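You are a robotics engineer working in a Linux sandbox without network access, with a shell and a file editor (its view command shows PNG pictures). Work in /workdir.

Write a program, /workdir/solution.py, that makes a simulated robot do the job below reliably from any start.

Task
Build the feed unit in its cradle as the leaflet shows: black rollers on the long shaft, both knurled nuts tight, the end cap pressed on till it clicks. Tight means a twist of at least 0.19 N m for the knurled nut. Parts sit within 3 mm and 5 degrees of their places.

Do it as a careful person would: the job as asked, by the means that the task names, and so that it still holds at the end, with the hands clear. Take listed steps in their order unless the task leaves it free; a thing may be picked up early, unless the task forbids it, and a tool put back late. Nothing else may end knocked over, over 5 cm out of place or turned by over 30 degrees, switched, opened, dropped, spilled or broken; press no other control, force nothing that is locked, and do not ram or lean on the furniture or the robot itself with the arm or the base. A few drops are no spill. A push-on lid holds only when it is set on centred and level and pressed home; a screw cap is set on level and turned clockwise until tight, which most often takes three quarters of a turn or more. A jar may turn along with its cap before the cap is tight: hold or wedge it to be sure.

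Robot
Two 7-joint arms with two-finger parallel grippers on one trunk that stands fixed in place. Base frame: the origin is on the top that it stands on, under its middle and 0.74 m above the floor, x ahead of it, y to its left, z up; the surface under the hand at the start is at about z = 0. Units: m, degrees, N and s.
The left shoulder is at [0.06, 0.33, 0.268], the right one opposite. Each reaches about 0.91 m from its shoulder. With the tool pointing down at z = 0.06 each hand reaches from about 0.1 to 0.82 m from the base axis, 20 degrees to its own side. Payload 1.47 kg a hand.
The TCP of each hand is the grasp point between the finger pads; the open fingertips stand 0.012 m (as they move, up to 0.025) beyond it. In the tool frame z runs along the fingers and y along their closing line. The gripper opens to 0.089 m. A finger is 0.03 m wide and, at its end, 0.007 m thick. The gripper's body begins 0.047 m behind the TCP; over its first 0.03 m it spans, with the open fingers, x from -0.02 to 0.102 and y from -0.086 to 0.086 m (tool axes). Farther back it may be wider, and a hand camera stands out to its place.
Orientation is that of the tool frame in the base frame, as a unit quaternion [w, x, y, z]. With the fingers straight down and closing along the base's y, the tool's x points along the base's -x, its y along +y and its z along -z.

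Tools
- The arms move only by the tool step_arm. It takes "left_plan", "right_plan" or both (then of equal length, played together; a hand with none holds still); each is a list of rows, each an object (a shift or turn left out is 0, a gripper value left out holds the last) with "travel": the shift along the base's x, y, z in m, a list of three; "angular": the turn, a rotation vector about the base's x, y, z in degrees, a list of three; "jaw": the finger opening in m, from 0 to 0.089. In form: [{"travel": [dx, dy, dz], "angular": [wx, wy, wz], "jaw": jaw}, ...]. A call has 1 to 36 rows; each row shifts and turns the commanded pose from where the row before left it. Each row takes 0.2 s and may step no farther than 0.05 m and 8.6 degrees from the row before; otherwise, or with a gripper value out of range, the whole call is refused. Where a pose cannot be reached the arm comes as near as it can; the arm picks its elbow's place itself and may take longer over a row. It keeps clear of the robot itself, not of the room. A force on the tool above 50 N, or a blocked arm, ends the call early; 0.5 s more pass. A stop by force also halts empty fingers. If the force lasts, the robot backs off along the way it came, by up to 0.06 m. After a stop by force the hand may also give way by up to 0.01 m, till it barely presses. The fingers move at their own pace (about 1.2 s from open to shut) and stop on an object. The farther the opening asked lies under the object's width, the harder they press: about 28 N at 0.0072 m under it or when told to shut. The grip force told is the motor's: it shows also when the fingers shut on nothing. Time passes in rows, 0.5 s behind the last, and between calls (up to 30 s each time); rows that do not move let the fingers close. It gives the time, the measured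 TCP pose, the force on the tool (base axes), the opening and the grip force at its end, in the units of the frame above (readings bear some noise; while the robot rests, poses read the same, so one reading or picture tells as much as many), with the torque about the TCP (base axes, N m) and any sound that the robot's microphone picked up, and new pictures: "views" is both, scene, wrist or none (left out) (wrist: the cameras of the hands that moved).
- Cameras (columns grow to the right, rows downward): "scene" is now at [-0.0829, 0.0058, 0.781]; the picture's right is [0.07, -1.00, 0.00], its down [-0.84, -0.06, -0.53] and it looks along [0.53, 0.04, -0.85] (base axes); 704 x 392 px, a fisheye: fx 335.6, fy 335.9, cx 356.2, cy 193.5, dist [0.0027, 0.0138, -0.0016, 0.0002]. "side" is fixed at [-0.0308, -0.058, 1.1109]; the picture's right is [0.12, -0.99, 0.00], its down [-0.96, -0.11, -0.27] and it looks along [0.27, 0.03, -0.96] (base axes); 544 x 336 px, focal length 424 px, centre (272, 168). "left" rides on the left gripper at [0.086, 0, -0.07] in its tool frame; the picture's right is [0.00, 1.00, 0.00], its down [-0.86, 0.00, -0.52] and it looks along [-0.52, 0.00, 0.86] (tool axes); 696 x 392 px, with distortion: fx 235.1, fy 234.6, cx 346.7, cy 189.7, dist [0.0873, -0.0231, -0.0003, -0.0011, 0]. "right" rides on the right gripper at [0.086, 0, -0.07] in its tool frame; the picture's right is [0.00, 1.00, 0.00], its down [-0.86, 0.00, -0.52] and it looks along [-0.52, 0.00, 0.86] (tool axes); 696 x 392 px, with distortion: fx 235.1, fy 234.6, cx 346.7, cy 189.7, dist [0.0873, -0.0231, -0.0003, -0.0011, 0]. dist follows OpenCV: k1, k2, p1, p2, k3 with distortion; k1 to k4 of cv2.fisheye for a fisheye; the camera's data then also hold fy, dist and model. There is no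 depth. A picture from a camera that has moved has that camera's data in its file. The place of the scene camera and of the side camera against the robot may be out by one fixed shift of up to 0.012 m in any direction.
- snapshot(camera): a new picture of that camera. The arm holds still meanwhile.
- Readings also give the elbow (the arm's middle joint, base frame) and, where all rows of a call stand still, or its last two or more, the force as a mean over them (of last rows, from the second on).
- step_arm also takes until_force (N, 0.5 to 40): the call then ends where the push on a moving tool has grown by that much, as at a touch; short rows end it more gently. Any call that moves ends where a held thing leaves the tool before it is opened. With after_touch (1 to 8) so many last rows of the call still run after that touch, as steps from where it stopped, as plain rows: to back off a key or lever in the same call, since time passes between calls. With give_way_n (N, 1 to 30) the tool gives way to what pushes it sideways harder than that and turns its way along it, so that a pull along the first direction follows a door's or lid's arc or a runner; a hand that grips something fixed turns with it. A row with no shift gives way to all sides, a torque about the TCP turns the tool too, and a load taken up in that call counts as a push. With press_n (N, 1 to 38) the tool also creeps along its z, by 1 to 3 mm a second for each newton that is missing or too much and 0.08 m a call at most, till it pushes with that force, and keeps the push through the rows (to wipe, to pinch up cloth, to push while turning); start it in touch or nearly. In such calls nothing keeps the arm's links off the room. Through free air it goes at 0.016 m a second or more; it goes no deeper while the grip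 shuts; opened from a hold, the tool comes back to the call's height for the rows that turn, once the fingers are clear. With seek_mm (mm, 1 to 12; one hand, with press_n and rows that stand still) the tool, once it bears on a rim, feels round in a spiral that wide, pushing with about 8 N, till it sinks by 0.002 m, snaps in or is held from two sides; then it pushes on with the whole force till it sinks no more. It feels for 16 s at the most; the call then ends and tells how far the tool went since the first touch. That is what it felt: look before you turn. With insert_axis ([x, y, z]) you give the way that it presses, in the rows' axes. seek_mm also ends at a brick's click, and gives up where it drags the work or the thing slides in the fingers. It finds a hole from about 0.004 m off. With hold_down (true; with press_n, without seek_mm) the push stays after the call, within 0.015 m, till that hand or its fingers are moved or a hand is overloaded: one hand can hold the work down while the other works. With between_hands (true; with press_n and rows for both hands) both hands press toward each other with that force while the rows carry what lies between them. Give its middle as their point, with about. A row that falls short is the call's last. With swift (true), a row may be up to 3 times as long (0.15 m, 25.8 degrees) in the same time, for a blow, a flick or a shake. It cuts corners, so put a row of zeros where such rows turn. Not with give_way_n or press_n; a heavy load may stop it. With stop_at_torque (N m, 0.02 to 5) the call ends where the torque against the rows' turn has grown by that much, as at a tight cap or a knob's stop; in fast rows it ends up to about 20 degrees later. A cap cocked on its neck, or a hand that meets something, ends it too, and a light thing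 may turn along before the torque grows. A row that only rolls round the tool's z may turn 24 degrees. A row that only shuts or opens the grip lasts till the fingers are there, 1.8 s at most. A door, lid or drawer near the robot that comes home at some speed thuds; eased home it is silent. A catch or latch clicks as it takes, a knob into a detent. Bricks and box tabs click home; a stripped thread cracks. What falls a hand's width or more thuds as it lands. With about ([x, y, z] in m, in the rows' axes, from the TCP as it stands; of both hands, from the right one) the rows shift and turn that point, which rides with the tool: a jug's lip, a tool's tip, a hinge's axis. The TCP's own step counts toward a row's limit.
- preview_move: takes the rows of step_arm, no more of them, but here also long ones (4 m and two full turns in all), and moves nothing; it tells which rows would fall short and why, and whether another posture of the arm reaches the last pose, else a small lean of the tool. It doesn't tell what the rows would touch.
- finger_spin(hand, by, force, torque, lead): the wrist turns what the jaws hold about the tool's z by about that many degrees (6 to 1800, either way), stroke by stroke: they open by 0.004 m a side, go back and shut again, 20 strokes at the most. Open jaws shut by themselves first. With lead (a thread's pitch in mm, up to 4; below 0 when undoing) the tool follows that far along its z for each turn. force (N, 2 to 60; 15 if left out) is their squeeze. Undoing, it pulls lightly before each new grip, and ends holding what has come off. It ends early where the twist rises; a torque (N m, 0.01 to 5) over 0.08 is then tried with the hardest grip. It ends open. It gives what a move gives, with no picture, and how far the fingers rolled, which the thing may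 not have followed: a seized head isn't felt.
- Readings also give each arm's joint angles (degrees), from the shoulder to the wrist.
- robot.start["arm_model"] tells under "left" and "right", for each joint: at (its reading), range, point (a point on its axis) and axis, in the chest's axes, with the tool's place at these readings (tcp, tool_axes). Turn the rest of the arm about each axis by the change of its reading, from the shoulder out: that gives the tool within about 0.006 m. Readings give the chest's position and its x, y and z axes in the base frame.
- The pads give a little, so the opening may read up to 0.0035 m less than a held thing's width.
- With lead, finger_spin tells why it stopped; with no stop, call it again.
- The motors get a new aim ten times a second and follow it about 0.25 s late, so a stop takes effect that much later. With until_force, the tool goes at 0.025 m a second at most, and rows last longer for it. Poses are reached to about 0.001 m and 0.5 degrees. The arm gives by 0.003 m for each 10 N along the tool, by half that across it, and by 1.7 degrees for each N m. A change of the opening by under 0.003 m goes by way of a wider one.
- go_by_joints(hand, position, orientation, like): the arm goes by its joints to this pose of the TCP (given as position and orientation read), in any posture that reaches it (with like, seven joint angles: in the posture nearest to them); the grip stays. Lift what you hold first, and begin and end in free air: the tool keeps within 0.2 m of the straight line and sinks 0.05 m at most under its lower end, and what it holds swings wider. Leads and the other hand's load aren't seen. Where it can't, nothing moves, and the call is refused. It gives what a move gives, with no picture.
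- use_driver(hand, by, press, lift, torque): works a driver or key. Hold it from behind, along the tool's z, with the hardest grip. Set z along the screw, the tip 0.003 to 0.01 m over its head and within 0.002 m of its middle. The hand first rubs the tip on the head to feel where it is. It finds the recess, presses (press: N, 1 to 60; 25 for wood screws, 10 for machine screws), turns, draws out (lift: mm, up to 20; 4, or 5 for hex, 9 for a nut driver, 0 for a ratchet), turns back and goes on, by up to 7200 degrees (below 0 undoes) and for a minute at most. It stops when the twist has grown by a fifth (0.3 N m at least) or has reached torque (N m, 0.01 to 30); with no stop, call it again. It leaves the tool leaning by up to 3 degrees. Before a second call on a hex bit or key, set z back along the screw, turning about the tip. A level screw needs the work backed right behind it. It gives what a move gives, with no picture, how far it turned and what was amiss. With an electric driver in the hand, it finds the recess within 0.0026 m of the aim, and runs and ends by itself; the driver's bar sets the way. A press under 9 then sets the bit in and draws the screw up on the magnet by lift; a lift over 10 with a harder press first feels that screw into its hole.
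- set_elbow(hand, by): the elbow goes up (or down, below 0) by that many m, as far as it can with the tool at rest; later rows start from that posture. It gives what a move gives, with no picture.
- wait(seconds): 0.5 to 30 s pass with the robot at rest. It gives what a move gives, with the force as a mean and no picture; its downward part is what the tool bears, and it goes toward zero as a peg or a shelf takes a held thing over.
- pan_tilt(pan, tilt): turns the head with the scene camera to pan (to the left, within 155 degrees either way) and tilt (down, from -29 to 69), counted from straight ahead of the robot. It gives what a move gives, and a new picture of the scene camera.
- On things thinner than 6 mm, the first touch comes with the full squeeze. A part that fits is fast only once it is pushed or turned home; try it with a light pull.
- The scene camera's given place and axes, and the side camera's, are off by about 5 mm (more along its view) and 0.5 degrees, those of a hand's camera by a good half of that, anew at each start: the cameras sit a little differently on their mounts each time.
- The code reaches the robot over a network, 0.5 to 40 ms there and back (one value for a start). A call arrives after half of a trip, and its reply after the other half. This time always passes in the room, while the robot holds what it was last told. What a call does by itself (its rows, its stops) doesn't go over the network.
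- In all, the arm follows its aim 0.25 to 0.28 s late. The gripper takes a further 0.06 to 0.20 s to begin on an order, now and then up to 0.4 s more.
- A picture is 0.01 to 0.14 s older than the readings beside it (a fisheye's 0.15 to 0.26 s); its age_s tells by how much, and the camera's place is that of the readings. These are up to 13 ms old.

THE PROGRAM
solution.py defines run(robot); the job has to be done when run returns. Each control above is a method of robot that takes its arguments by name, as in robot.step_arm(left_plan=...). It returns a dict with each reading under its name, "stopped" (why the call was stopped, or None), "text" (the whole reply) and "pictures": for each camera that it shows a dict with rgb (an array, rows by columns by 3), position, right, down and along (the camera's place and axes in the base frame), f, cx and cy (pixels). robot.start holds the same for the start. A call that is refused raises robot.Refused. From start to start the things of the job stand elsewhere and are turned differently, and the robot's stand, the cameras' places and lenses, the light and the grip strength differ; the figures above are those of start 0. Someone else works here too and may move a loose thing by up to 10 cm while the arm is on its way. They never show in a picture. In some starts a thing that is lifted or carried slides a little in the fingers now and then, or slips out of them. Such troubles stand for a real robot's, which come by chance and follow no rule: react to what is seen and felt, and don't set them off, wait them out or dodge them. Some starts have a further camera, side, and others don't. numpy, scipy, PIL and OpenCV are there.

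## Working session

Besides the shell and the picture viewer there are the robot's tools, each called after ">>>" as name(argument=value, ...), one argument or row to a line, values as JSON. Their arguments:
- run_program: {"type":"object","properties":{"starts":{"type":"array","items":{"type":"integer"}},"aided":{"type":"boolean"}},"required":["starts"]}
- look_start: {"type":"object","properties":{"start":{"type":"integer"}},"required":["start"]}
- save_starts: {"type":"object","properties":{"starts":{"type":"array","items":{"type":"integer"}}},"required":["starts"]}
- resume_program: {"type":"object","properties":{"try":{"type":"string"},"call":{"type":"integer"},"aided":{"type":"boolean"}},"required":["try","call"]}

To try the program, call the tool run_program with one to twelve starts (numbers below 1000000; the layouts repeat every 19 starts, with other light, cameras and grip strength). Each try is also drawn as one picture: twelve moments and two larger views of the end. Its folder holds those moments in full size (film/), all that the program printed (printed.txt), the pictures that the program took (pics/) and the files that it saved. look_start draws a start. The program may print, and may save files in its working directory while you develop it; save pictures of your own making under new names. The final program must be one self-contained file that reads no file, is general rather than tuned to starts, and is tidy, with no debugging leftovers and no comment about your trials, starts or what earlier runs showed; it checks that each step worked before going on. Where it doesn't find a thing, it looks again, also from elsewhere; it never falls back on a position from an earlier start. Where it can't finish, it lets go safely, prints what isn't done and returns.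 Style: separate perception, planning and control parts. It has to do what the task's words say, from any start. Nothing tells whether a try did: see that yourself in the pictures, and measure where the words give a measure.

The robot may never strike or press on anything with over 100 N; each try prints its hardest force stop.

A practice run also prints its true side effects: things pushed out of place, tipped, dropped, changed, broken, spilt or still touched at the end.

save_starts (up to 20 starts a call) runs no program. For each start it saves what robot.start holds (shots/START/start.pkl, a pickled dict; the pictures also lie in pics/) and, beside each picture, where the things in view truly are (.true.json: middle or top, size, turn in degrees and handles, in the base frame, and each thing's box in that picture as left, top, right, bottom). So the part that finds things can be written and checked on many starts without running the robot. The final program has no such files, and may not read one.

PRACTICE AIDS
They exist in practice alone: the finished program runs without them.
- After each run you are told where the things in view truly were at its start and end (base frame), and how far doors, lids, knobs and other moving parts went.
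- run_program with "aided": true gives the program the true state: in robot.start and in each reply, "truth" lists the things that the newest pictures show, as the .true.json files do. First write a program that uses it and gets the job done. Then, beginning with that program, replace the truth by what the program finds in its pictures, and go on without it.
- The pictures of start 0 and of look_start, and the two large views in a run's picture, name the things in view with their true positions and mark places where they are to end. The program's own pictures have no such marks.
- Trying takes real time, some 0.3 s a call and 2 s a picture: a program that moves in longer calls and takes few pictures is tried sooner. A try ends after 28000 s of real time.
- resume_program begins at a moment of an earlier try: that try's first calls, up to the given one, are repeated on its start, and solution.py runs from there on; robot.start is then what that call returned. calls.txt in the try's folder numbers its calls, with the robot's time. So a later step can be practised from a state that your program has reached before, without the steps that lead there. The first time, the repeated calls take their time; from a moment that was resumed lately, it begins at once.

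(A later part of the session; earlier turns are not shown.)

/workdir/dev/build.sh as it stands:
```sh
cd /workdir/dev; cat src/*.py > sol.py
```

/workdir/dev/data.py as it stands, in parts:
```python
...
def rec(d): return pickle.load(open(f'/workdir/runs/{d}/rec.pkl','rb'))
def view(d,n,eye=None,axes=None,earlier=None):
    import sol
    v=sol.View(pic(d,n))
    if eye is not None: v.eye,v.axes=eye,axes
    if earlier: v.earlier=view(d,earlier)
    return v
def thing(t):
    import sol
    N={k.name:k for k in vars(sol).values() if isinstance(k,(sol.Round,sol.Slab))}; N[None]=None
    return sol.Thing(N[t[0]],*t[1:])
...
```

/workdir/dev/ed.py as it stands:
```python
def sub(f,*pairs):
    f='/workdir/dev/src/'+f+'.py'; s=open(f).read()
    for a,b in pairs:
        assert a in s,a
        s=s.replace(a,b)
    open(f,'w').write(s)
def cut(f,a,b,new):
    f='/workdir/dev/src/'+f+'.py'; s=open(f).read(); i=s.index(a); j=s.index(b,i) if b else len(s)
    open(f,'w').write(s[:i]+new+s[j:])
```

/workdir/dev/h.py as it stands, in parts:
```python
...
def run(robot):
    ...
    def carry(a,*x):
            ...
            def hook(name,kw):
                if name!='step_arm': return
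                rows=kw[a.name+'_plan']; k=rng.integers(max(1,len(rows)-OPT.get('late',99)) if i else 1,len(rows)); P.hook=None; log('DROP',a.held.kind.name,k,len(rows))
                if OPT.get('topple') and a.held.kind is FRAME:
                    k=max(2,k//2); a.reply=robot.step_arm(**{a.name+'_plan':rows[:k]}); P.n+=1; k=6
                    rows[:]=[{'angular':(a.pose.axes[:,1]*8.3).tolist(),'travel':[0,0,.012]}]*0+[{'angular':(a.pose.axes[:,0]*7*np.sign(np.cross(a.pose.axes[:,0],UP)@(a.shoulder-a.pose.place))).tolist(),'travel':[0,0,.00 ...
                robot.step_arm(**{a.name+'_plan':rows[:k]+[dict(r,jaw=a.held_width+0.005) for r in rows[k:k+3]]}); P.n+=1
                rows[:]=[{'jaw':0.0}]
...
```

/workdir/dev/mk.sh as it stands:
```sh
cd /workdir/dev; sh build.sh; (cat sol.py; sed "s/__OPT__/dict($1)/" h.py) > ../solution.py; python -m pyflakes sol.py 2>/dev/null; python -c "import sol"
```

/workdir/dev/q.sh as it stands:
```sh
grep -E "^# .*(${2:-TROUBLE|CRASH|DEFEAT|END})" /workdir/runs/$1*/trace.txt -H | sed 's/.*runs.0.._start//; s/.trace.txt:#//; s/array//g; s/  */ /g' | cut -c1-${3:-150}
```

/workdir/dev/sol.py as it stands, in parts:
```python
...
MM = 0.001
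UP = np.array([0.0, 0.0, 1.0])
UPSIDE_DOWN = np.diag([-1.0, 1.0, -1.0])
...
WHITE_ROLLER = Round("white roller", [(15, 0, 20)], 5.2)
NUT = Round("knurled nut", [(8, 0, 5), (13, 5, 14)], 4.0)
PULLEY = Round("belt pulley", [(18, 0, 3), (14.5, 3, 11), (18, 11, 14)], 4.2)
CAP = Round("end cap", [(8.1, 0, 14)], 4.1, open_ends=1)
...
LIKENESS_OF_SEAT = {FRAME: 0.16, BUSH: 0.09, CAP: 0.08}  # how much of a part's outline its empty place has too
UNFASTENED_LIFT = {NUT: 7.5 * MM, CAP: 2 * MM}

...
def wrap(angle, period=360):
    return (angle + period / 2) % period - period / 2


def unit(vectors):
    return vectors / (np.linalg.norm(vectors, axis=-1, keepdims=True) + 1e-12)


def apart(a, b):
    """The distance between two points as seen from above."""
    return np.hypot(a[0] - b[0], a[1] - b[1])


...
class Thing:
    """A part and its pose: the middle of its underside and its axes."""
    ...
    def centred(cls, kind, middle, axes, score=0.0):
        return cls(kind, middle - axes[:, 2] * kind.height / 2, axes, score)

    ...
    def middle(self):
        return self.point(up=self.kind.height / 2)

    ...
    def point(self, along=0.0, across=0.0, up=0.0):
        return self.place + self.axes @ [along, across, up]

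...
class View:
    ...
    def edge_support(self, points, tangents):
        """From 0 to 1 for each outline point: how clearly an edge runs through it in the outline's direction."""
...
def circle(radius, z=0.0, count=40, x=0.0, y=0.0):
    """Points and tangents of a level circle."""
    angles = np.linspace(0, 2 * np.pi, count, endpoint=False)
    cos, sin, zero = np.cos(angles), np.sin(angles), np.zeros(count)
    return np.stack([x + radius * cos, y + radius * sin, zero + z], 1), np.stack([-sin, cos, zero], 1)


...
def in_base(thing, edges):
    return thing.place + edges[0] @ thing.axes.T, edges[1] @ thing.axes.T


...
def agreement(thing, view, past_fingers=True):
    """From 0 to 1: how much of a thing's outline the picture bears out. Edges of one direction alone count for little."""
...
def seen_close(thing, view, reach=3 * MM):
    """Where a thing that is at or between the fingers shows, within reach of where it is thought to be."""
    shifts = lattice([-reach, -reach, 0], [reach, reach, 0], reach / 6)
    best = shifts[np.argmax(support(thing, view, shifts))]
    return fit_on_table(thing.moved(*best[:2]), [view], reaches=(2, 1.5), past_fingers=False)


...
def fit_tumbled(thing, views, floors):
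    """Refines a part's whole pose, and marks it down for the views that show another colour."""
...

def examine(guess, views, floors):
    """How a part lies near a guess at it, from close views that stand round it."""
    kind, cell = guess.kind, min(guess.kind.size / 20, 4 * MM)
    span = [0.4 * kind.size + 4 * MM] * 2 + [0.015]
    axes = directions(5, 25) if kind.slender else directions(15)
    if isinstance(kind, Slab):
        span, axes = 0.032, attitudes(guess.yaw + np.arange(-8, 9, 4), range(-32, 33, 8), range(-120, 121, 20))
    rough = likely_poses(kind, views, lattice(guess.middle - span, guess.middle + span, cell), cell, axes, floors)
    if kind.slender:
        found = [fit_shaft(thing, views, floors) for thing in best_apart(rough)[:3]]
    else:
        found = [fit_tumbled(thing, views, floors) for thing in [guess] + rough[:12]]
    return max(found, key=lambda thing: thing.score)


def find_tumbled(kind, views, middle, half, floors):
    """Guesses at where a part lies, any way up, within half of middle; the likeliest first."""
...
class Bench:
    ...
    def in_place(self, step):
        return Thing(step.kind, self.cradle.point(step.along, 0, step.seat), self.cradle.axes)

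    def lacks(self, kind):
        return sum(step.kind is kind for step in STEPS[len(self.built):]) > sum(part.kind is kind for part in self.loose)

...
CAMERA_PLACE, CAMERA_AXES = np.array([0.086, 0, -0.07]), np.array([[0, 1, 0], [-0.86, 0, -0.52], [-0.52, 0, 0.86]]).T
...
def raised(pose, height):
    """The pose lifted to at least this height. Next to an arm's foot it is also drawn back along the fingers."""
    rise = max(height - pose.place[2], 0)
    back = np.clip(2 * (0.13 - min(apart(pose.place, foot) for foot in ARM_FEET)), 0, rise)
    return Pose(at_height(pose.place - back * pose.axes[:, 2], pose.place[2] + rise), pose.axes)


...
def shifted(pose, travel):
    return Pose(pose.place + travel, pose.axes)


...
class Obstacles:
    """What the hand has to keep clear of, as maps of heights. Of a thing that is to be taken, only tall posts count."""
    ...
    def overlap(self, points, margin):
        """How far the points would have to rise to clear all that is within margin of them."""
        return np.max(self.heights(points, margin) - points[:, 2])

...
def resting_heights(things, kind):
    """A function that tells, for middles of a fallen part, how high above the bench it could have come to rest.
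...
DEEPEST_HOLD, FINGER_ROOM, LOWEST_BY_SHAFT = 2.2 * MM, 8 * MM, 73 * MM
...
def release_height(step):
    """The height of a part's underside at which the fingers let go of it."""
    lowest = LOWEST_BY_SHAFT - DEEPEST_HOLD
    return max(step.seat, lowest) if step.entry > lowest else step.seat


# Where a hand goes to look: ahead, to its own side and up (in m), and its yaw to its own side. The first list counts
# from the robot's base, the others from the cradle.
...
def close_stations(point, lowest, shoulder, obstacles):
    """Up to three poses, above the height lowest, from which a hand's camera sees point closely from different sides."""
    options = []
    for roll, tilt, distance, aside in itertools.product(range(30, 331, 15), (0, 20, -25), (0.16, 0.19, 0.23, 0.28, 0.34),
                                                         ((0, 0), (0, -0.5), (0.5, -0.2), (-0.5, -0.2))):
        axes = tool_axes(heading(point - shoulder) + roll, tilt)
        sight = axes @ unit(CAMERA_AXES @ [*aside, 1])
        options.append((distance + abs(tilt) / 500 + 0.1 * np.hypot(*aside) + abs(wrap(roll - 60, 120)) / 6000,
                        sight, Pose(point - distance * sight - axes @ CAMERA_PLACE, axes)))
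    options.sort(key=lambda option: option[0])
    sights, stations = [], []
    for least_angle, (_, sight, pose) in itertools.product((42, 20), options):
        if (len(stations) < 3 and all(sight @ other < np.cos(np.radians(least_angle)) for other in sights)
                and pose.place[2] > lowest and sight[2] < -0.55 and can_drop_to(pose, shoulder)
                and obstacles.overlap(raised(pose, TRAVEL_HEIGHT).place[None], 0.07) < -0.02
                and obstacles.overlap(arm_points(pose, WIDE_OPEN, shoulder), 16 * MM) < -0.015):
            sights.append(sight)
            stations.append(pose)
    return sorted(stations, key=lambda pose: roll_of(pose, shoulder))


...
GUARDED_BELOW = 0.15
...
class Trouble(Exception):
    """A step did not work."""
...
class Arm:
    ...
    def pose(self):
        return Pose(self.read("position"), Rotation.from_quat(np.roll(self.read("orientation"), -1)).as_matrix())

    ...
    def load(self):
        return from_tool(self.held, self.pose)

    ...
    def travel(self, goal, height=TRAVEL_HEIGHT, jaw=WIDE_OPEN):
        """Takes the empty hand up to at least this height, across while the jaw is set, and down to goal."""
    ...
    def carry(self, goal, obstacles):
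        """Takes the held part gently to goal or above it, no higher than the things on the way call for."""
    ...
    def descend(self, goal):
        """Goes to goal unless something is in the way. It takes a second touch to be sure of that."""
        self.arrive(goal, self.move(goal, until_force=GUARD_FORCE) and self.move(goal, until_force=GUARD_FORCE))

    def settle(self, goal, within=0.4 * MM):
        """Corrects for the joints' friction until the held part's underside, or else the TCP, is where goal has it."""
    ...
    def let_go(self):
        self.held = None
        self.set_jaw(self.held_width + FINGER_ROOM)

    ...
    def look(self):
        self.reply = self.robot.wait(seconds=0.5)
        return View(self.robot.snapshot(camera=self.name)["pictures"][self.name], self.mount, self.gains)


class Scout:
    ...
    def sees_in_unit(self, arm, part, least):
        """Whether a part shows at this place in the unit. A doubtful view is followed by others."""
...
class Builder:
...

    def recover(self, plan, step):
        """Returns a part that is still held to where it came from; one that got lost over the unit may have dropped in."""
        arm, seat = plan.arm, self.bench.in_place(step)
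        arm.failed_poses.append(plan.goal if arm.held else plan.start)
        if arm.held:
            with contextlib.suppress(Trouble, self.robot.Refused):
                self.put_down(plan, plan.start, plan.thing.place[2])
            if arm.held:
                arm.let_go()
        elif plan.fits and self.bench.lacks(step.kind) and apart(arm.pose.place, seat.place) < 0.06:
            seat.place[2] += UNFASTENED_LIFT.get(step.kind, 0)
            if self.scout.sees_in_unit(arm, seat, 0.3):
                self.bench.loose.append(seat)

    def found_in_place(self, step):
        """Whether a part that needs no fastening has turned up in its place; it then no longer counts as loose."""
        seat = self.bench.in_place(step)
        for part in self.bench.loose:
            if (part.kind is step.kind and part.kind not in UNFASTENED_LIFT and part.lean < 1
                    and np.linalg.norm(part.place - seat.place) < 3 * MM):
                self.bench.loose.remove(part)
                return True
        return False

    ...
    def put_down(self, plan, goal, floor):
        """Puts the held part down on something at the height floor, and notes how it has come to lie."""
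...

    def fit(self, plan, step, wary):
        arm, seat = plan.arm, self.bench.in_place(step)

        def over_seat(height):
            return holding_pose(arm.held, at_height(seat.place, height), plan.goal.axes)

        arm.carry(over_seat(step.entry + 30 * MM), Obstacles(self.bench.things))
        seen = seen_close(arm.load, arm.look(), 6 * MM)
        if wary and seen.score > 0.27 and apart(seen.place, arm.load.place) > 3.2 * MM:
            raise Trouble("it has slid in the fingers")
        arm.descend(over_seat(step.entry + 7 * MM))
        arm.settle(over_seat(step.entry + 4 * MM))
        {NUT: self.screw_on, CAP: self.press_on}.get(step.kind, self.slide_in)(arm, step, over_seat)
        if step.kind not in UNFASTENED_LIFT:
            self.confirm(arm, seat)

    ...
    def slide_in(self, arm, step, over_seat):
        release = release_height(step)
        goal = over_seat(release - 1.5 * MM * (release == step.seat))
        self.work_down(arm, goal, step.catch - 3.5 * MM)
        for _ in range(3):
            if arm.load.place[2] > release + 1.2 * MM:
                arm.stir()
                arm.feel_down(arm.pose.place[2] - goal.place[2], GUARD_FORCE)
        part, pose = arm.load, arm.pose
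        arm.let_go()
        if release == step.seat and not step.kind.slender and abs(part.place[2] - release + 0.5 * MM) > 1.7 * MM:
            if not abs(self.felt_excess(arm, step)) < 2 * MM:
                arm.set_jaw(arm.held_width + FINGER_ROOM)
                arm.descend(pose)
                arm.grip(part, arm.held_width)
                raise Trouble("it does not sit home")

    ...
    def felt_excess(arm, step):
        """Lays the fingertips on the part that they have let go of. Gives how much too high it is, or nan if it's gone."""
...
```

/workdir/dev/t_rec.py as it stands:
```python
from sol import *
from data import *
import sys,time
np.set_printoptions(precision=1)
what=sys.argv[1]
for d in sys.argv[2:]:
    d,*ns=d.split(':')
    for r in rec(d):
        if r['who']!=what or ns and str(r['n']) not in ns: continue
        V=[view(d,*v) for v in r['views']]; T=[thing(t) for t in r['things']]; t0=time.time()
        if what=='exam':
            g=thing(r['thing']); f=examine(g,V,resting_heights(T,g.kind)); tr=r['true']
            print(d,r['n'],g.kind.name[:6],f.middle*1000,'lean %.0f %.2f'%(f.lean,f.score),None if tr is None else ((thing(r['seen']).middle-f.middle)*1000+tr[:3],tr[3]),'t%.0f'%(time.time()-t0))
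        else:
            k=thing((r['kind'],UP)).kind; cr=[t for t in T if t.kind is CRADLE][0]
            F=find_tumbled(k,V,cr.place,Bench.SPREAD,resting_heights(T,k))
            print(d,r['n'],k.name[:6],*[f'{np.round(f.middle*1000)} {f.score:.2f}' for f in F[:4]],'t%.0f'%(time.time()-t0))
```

```bash
cd /workdir/dev; cat > x8.py <<'E'
from sol import *
from data import *
import sys
for a in sys.argv[1:]:
    d,*ns=a.split(':')
    for r in rec(d):
        if r['who']=='exam' and (str(r['n']) in ns):
            V=[view(d,*v) for v in r['views']]; t=thing(r['seen']); T=[thing(x) for x in r['things']]; fl=resting_heights(T,t.kind)
            out=[]
            for ax in (np.eye(3),UPSIDE_DOWN):
                f=max((fit_tumbled(Thing.centred(t.kind,t.middle+UP*dz*MM,ax),V,fl) for dz in (-4,-2,0,2,4)),key=lambda f:f.score)
                g=Thing.centred(t.kind,f.middle,f.axes); ring=in_base(g,circle(7.8*MM,0.2*MM if ax[2,2]<0 else 13.8*MM))
                out.append('%s l%.0f %.2f %s ring %s'%(np.round(f.middle*1000),f.lean,f.score,np.round([agreement(f,v) for v in V],2),np.round([v.edge_support(*ring).mean() for v in V],2)))
            print(d[4:],r['n'],*out,sep=' | ')
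E
OMP_NUM_THREADS=1 python3 x8.py 027_start78:657:937:1079:1180 027_start88:562 027_start76:610 027_start84:715:801 027_start83:332:486
python3 - <<'E'
import glob,pickle,numpy as np
good=[];bad=[]
for f in sorted(glob.glob('/workdir/runs/02[1-7]_*/rec.pkl')):
    for r in pickle.load(open(f,'rb')):
        if r['who']=='exam':
            t=r['true']; ok=t is not None and np.linalg.norm(t[:3])<5
            (good if ok else bad).append((round(float(r['seen'][3]),2),r['seen'][0].split()[-1][:3]+('?' if t is None else '')))
print(len(good),sorted(good)[:30]); print(len(bad),[b for b in sorted(bad) if b[0]>0.17 and b[0]<0.3])
E
```

```text
start78 | 657 | [377. -41.   6.] l11 0.19 [0.38 0.42 0.05] ring [0.37 0.54 0.13] | [376. -41.   6.] l173 0.17 [0.34 0.42 0.08] ring [0.48 0.49 0.16]
start78 | 937 | [376. -41.   6.] l10 0.20 [0.37 0.44 0.07] ring [0.45 0.58 0.03] | [376. -40.   8.] l177 0.17 [0.43 0.35 0.05] ring [0.56 0.44 0.05]
start78 | 1079 | [322. -85. 109.] l6 0.32 [0.35 0.51 0.48] ring [0.44 0.26 0.4 ] | [322. -85. 113.] l177 0.27 [0.31 0.51 0.46] ring [0.27 0.51 0.41]
start78 | 1180 | [321. -85. 108.] l6 0.31 [0.44 0.46 0.34] ring [0.46 0.36 0.52] | [321. -85. 112.] l177 0.28 [0.46 0.49 0.31] ring [0.49 0.47 0.3 ]
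start88 | 562 | [282. -98. 112.] l4 0.40 [0.49 0.56 0.62] ring [0.02 0.06 0.05] | [283. -98. 112.] l176 0.17 [0.26 0.23 0.28] ring [0.03 0.04 0.04]
start76 | 610 | [ 321. -158.    8.] l1 0.39 [0.54 0.61 0.56] ring [0.02 0.05 0.06] | [ 321. -158.    9.] l175 0.17 [0.21 0.3  0.28] ring [0.02 0.05 0.1 ]
start84 | 715 | [375.  27.   8.] l3 0.29 [0.58 0.57 0.15] ring [0.13 0.02 0.06] | [375.  27.   9.] l178 0.13 [0.29 0.24 0.09] ring [0.15 0.02 0.06]
start84 | 801 | [401.  31.   7.] l4 0.36 [0.29 0.58 0.58] ring [0.17 0.05 0.08] | [401.  31.  12.] l174 0.21 [0.13 0.39 0.32] ring [0.15 0.08 0.36]
start83 | 332 | [ 252. -121.    7.] l4 0.26 [0.6  0.67 0.05] ring [0.04 0.08 0.04] | [ 252. -121.   11.] l176 0.15 [0.33 0.38 0.03] ring [0.21 0.26 0.03]
start83 | 486 | [ 322. -185.  119.] l3 0.40 [0.51 0.56 0.6 ] ring [0.03 0.13 0.04] | [ 322. -186.  125.] l177 0.24 [0.29 0.33 0.36] ring [0.22 0.16 0.35]
264 [(0.12, 'rol'), (0.12, 'rol'), (0.17, 'rol'), (0.18, 'rol'), (0.18, 'rol'), (0.18, 'rol'), (0.18, 'sle'), (0.19, 'rol'), (0.2, 'rol'), (0.2, 'sle'), (0.21, 'sha'), (0.21, 'sha'), (0.21, 'sha'), (0.21, 'sha'), (0.21, 'sha'), (0.22, 'bus'), (0.22, 'rol'), (0.22, 'sha'), (0.23, 'bus'), (0.23, 'sha'), (0.23, 'sha'), (0.23, 'sha'), (0.23, 'sha'), (0.24, 'sha'), (0.24, 'sha'), (0.24, 'sle'), (0.25, 'bus'), (0.25, 'bus'), (0.25, 'sha'), (0.25, 'sha')]
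234 [(0.18, 'bus'), (0.18, 'bus'), (0.18, 'nut?'), (0.18, 'nut?'), (0.18, 'nut?'), (0.18, 'nut?'), (0.18, 'nut?'), (0.18, 'rol'), (0.18, 'rol'), (0.18, 'sha'), (0.18, 'sha'), (0.18, 'sle'), (0.18, 'sle'), (0.18, 'sle'), (0.18, 'sle'), (0.19, 'bus'), (0.19, 'bus'), (0.19, 'bus'), (0.19, 'nut?'), (0.19, 'nut?'), (0.19, 'nut?'), (0.19, 'nut?'), (0.19, 'sle'), (0.2, 'nut?'), (0.2, 'sha'), (0.2, 'sle'), (0.21, 'bus'), (0.21, 'fra'), (0.22, 'nut?'), (0.23, 'pla'), (0.26, 'nut?'), (0.26, 'nut?'), (0.28, 'nut?')]
```

```bash
cd /workdir; grep -H "EXAM end cap" runs/0[12]*/trace.txt | sed 's/runs.//; s/.trace.txt:#//; s/EXAM end cap.*->//' | tr -s ' ' | awk '{for(i=1;i<=NF;i++) if($i=="score" && $(i+1)>0.2) print}' | cut -c1-110; grep -H "EXAM knurled" runs/0[12]*/trace.txt | grep -v "^runs/027" | sed 's/runs.//; s/.trace.txt:#//; s/EXAM kn.*->//' | tr -s ' ' | awk '{for(i=1;i<=NF;i++) if($i=="score" && $(i+1)>0.2) print}' | cut -c1-110
```

```text
015_start10 502 [ 244.2 -366.5 6.6] lean 2 score 0.51 true None
015_start12 286 [ 149. -335.4 7.2] lean 5 score 0.58 true None
015_start3 305 [ 420.4 -219.8 5.8] lean 1 score 0.22 true None
015_start3 591 [ 415.4 -219. 6.7] lean 3 score 0.24 true None
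015_start3 635 [ 418.4 -221.1 7.4] lean 1 score 0.51 true None
022_start48 230 [ 170.2 -355.5 6.9] lean 3 score 0.55 true None
022_start50 146 [ 193.6 -279.8 6.4] lean 3 score 0.53 true None
022_start54 110 [ 274.2 -233.4 8.5] lean 93 score 0.44 true None
022_start54 143 [ 381.1 -243.1 6.5] lean 1 score 0.55 true None
024_start66 908 [ -12. -482. 8.] lean 177 score 0.47 true None
024_start66 941 [ 262. -510. 9.] lean 94 score 0.38 true None
024_start66 972 [ 257. -507. 7.] lean 1 score 0.49 true None
026_start79 757 [ 515. -125. 5.] lean 2 score 0.50 true None
015_start3 316 [ 187.4 -220.4 7.4] lean 4 score 0.39 true None
021_start39 599 [328.4 85.6 8.1] lean 24 score 0.26 true None
021_start39 634 [181.8 72.6 7.1] lean 180 score 0.33 true None
021_start39 657 [ 305. -228.1 7.4] lean 2 score 0.40 true None
021_start42 636 [477.4 76.7 7.5] lean 3 score 0.38 true None
022_start49 109 [169.6 134.7 7.2] lean 3 score 0.41 true None
022_start53 763 [415.2 -25.4 6.9] lean 4 score 0.36 true None
024_start65 784 [219. 43. 8.] lean 178 score 0.31 true [290.7 262.1 -0.9 0. ]
024_start65 811 [190. 92. 7.] lean 3 score 0.39 true None
024_start67 907 [158. -37. 7.] lean 179 score 0.30 true None
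024_start67 937 [ 401. -208. 14.] lean 86 score 0.31 true None
024_start67 968 [ 401. -205. 7.] lean 3 score 0.38 true None
024_start73 868 [411. 60. 8.] lean 179 score 0.31 true None
024_start73 893 [404. 152. 14.] lean 90 score 0.22 true None
024_start73 921 [404. 155. 7.] lean 3 score 0.37 true None
025_start58 193 [101. 148. 7.] lean 5 score 0.41 true [ 0.4 -0.1 0.4 0. ]
025_start71 157 [228. 292. 14.] lean 90 score 0.28 true None
025_start71 238 [419. -24. 7.] lean 1 score 0.39 true None
025_start81 174 [ 237. -398. 7.] lean 3 score 0.39 true None
026_start74 905 [ 328. -157. 7.] lean 3 score 0.37 true None
026_start91 872 [406. -93. 7.] lean 2 score 0.37 true None
```

```bash
cd /workdir/dev; cp -r src src_027; cat ed.py; python3 - <<'E'
from ed import *
sub('a_head',('UNFASTENED_LIFT = {','RIM_UNDERNEATH = {NUT: 7.8 * MM, CAP: 4.1 * MM}\nUNFASTENED_LIFT = {'))
sub('b_see',('''def examine(guess, views, floors):''','''def right_way_up(thing, views, floors):
    """A part that seems to stand upright is taken to be upside down if the rim of its underside shows on top."""
    kind = thing.kind
    if kind not in RIM_UNDERNEATH or thing.lean > 25:
        return thing
    rim = in_base(thing, circle(RIM_UNDERNEATH[kind], kind.height))
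    if np.median([view.edge_support(*rim).mean() for view in views]) < 0.25:
        return thing
    turned = max((fit_tumbled(Thing.centred(kind, thing.middle + rise * MM * UP, UPSIDE_DOWN), views, floors)
                  for rise in (0, 2, 4)), key=lambda other: other.score)
    return Thing(kind, turned.place, turned.axes, thing.score)


def examine(guess, views, floors):'''),
('''    return max(found, key=lambda thing: thing.score)


def find_tumbled''','''    return right_way_up(max(found, key=lambda thing: thing.score), views, floors)


def find_tumbled'''))
cut('d_act','    def recover(self, plan, step):','    def found_in_place','''    def recover(self, plan, step):
        """Returns a part that is still held to where it came from; one that got lost over the unit may have dropped in."""
        arm, seat = plan.arm, self.bench.in_place(step)
        arm.failed_poses.append(plan.goal if arm.held else plan.start)
        with contextlib.suppress(Trouble, self.robot.Refused):
            if arm.held:
                self.put_down(plan, plan.start, plan.thing.place[2])
            elif plan.fits and self.bench.lacks(step.kind) and apart(arm.pose.place, seat.place) < 0.06:
                part = Thing(step.kind, seat.point(up=UNFASTENED_LIFT.get(step.kind, 0)), seat.axes, 1.0)
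                if self.scout.sees_in_unit(arm, part, 0.3) and not self.stands_proud(plan, step):
                    self.bench.loose.append(part)
        if arm.held:
            arm.let_go()

    def stands_proud(self, plan, step):
        """Whether the fingertips find that a part that has dropped into its place is not quite home."""
        if not can_be_felt(step):
            return False
        plan.arm.travel(raised(plan.goal, GUARDED_BELOW + 0.03), jaw=plan.width + FINGER_ROOM)
        plan.arm.descend(shifted(plan.goal, 0.035 * UP))
        return not abs(self.felt_excess(plan.arm, step)) < 2 * MM

''')
sub('c_plan',('''# Where a hand goes to look''','''def can_be_felt(step):
    """Whether a part is home once it is let go of, with a flat top that the fingertips can be laid on."""
    return release_height(step) == step.seat and not step.kind.slender and step.kind not in UNFASTENED_LIFT


# Where a hand goes to look'''))
sub('d_act',('if release == step.seat and not step.kind.slender and abs(','if can_be_felt(step) and abs('),
('''    def fit(self, plan, step, wary):
''','''    def fit(self, plan, step, wary):
        """Brings the held part home. A nut that is on its post already is not lifted, as its thread may have caught."""
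'''),
('''        arm.carry(over_seat(step.entry + 30 * MM), Obstacles(self.bench.things))
        seen = seen_close(arm.load, arm.look(), 6 * MM)
        if wary and seen.score > 0.27 and apart(seen.place, arm.load.place) > 3.2 * MM:
            raise Trouble("it has slid in the fingers")
        arm.descend(over_seat(step.entry + 7 * MM))
        arm.settle(over_seat(step.entry + 4 * MM))
''','''        if step.kind is not NUT or np.linalg.norm(arm.load.place - seat.point(up=5 * MM)) > 6 * MM:
            arm.carry(over_seat(step.entry + 30 * MM), Obstacles(self.bench.things))
            seen = seen_close(arm.load, arm.look(), 6 * MM)
            if wary and seen.score > 0.27 and apart(seen.place, arm.load.place) > 3.2 * MM:
                raise Trouble("it has slid in the fingers")
            arm.descend(over_seat(step.entry + 7 * MM))
            arm.settle(over_seat(step.entry + 4 * MM))
'''))
E
sh build.sh; grep -n "def found_in_place" -B3 -A2 sol.py; cat > x9.py <<'E'
from sol import *
from data import *
import glob
for f in sorted(glob.glob('/workdir/runs/0[12]*/rec.pkl')):
    d=f.split('/')[-2]
    for r in rec(d):
        if r['who']=='exam' and r['seen'][0] in('end cap','knurled nut') and r['seen'][3]>0.19:
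            t=thing(r['seen'])
            if t.lean>25: continue
            try: V=[view(d,*v) for v in r['views']]
            except Exception as e: continue
            rim=in_base(t,circle(RIM_UNDERNEATH[t.kind],t.kind.height))
            print(d[:3],d[9:],r['n'],t.kind.name[-3:],'%.2f'%np.median([v.edge_support(*rim).mean() for v in V]),end=' | ')
E
OMP_NUM_THREADS=1 python3 x9.py; OMP_NUM_THREADS=1 python3 t_rec.py exam 027_start78:657:937:1079:1180
```

```text
def sub(f,*pairs):
    f='/workdir/dev/src/'+f+'.py'; s=open(f).read()
    for a,b in pairs:
        assert a in s,a
        s=s.replace(a,b)
    open(f,'w').write(s)
def cut(f,a,b,new):
    f='/workdir/dev/src/'+f+'.py'; s=open(f).read(); i=s.index(a); j=s.index(b,i) if b else len(s)
    open(f,'w').write(s[:i]+new+s[j:])
1777-        plan.arm.descend(shifted(plan.goal, 0.035 * UP))
1778-        return not abs(self.felt_excess(plan.arm, step)) < 2 * MM
1779-
1780:    def found_in_place(self, step):
1781-        """Whether a part that needs no fastening has turned up in its place; it then no longer counts as loose."""
1782-        seat = self.bench.in_place(step)
015 10 502 cap 0.08 | 015 12 286 cap 0.21 | 015 3 305 cap 0.16 | 015 3 316 nut 0.08 | 015 3 591 cap 0.10 | 015 3 635 cap 0.11 | 021 39 599 nut 0.28 | 021 39 657 nut 0.07 | 021 42 636 nut 0.03 | 022 48 230 cap 0.18 | 022 49 109 nut 0.11 | 022 50 146 cap 0.24 | 022 53 763 nut 0.04 | 022 54 143 cap 0.07 | 024 65 811 nut 0.10 | 024 66 972 cap 0.10 | 024 67 968 nut 0.05 | 024 73 921 nut 0.07 | 025 58 193 nut 0.08 | 025 71 238 nut 0.05 | 025 81 174 nut 0.07 | 026 74 905 nut 0.04 | 026 79 757 cap 0.08 | 026 91 872 nut 0.18 | 027 76 610 nut 0.05 | 027 78 152 nut 0.07 | 027 78 937 nut 0.50 | 027 78 1079 nut 0.40 | 027 78 1180 nut 0.46 | 027 78 1357 nut 0.36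 | 027 78 1516 nut 0.39 | 027 80 193 nut 0.23 | 027 83 332 nut 0.04 | 027 83 486 nut 0.04 | 027 83 825 nut 0.15 | 027 84 715 nut 0.06 | 027 84 801 nut 0.10 | 027 88 562 nut 0.05 | 027 89 512 nut 0.05 | 027 92 701 nut 0.03 | 027 93 597 nut 0.05 | 027_start78 657 knurle [376.  -40.8   6.1] lean 173 0.19 None t2
027_start78 937 knurle [375.7 -40.1   7.9] lean 177 0.19 None t2
027_start78 1079 knurle [321.8 -85.  112.8] lean 177 0.33 None t2
027_start78 1180 knurle [321.5 -85.4 112. ] lean 177 0.32 None t2
```

```bash
cd /workdir/dev; python3 - <<'E'
from ed import *
sub('b_see',('for view in views]) < 0.25:\n        return thing','for view in views]) < 0.28:\n        return thing'),
('    return Thing(kind, turned.place, turned.axes, thing.score)\n','    return Thing(kind, turned.place, turned.axes, thing.score) if turned.score > 0.7 * thing.score else thing\n'))
sub('c_plan',('''        options.append((distance + abs(tilt) / 500 + 0.1 * np.hypot(*aside) + abs(wrap(roll - 60, 120)) / 6000,
''','''        hidden = obstacles.overlap(point - np.outer(np.arange(0.03, 0.16, 0.01), sight), 7 * MM) > 0
        options.append((distance + abs(tilt) / 500 + 0.1 * (np.hypot(*aside) + hidden) + abs(wrap(roll - 60, 120)) / 6000,
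'''))
E
sh build.sh; cat > x10.py <<'E'
from sol import *
from data import *
import sys,time
for a in sys.argv[1:]:
    d,*ns=a.split(':')
    for r in rec(d):
        if r['who']=='exam' and (str(r['n']) in ns):
            t=thing(r['thing']); T=[thing(x) for x in r['things']]; O=Obstacles(T); t0=time.time()
            for sh in ([0.06,0.33,0.268],[0.06,-0.33,0.268]):
                S=close_stations(t.middle,t.middle[2]+0.055,np.array(sh),O)
                eyes=[p.place+p.axes@CAMERA_PLACE for p in S]
                print(d,r['n'],[(np.round((e-t.middle)*1000),O.overlap(t.middle+np.outer(np.arange(0.03,0.16,0.01),unit(e-t.middle)),7*MM)>0) for e in eyes],'%.1f'%(time.time()-t0))
E
OMP_NUM_THREADS=1 python3 x10.py 027_start78:657 027_start84:715 027_start83:332
```

```text
027_start78 657 [(array([-14., -84., 135.]), np.False_), (array([ 98.,  -8., 163.]), np.False_), (array([-21., 117., 197.]), np.False_)] 0.1
027_start78 657 [(array([  -5., -119.,  197.]), np.False_), (array([ 98.,  -4., 163.]), np.False_), (array([-26.,  81., 135.]), np.False_)] 0.2
027_start84 715 [(array([-50.,  69., 135.]), np.False_), (array([-28., -81., 135.]), np.False_), (array([ 98.,   2., 163.]), np.False_)] 0.1
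027_start84 715 [(array([  38., -113.,  197.]), np.False_), (array([ 93.,  31., 163.]), np.False_), (array([-34.,  78., 135.]), np.False_)] 0.2
027_start83 332 [(array([-82.,  10., 137.]), np.False_), (array([  47., -110.,  197.]), np.False_), (array([ 17.,  84., 135.]), np.False_)] 0.1
027_start83 332 [(array([  36., -114.,  197.]), np.False_), (array([  4.,  85., 135.]), np.False_), (array([-83.,  -4., 137.]), np.False_)] 0.2
```

```bash
cd /workdir/dev; sed -i "s/ if i else 1,len(rows))/ if i or not OPT.get('topple') else 1,len(rows))/" h.py; sh mk.sh "only=[0,1,2,13,16],late=3,drops={0:.7,1:.8,2:.6,13:.5,16:1}"; python3 -m py_compile ../solution.py
```

```text
(no output)
```

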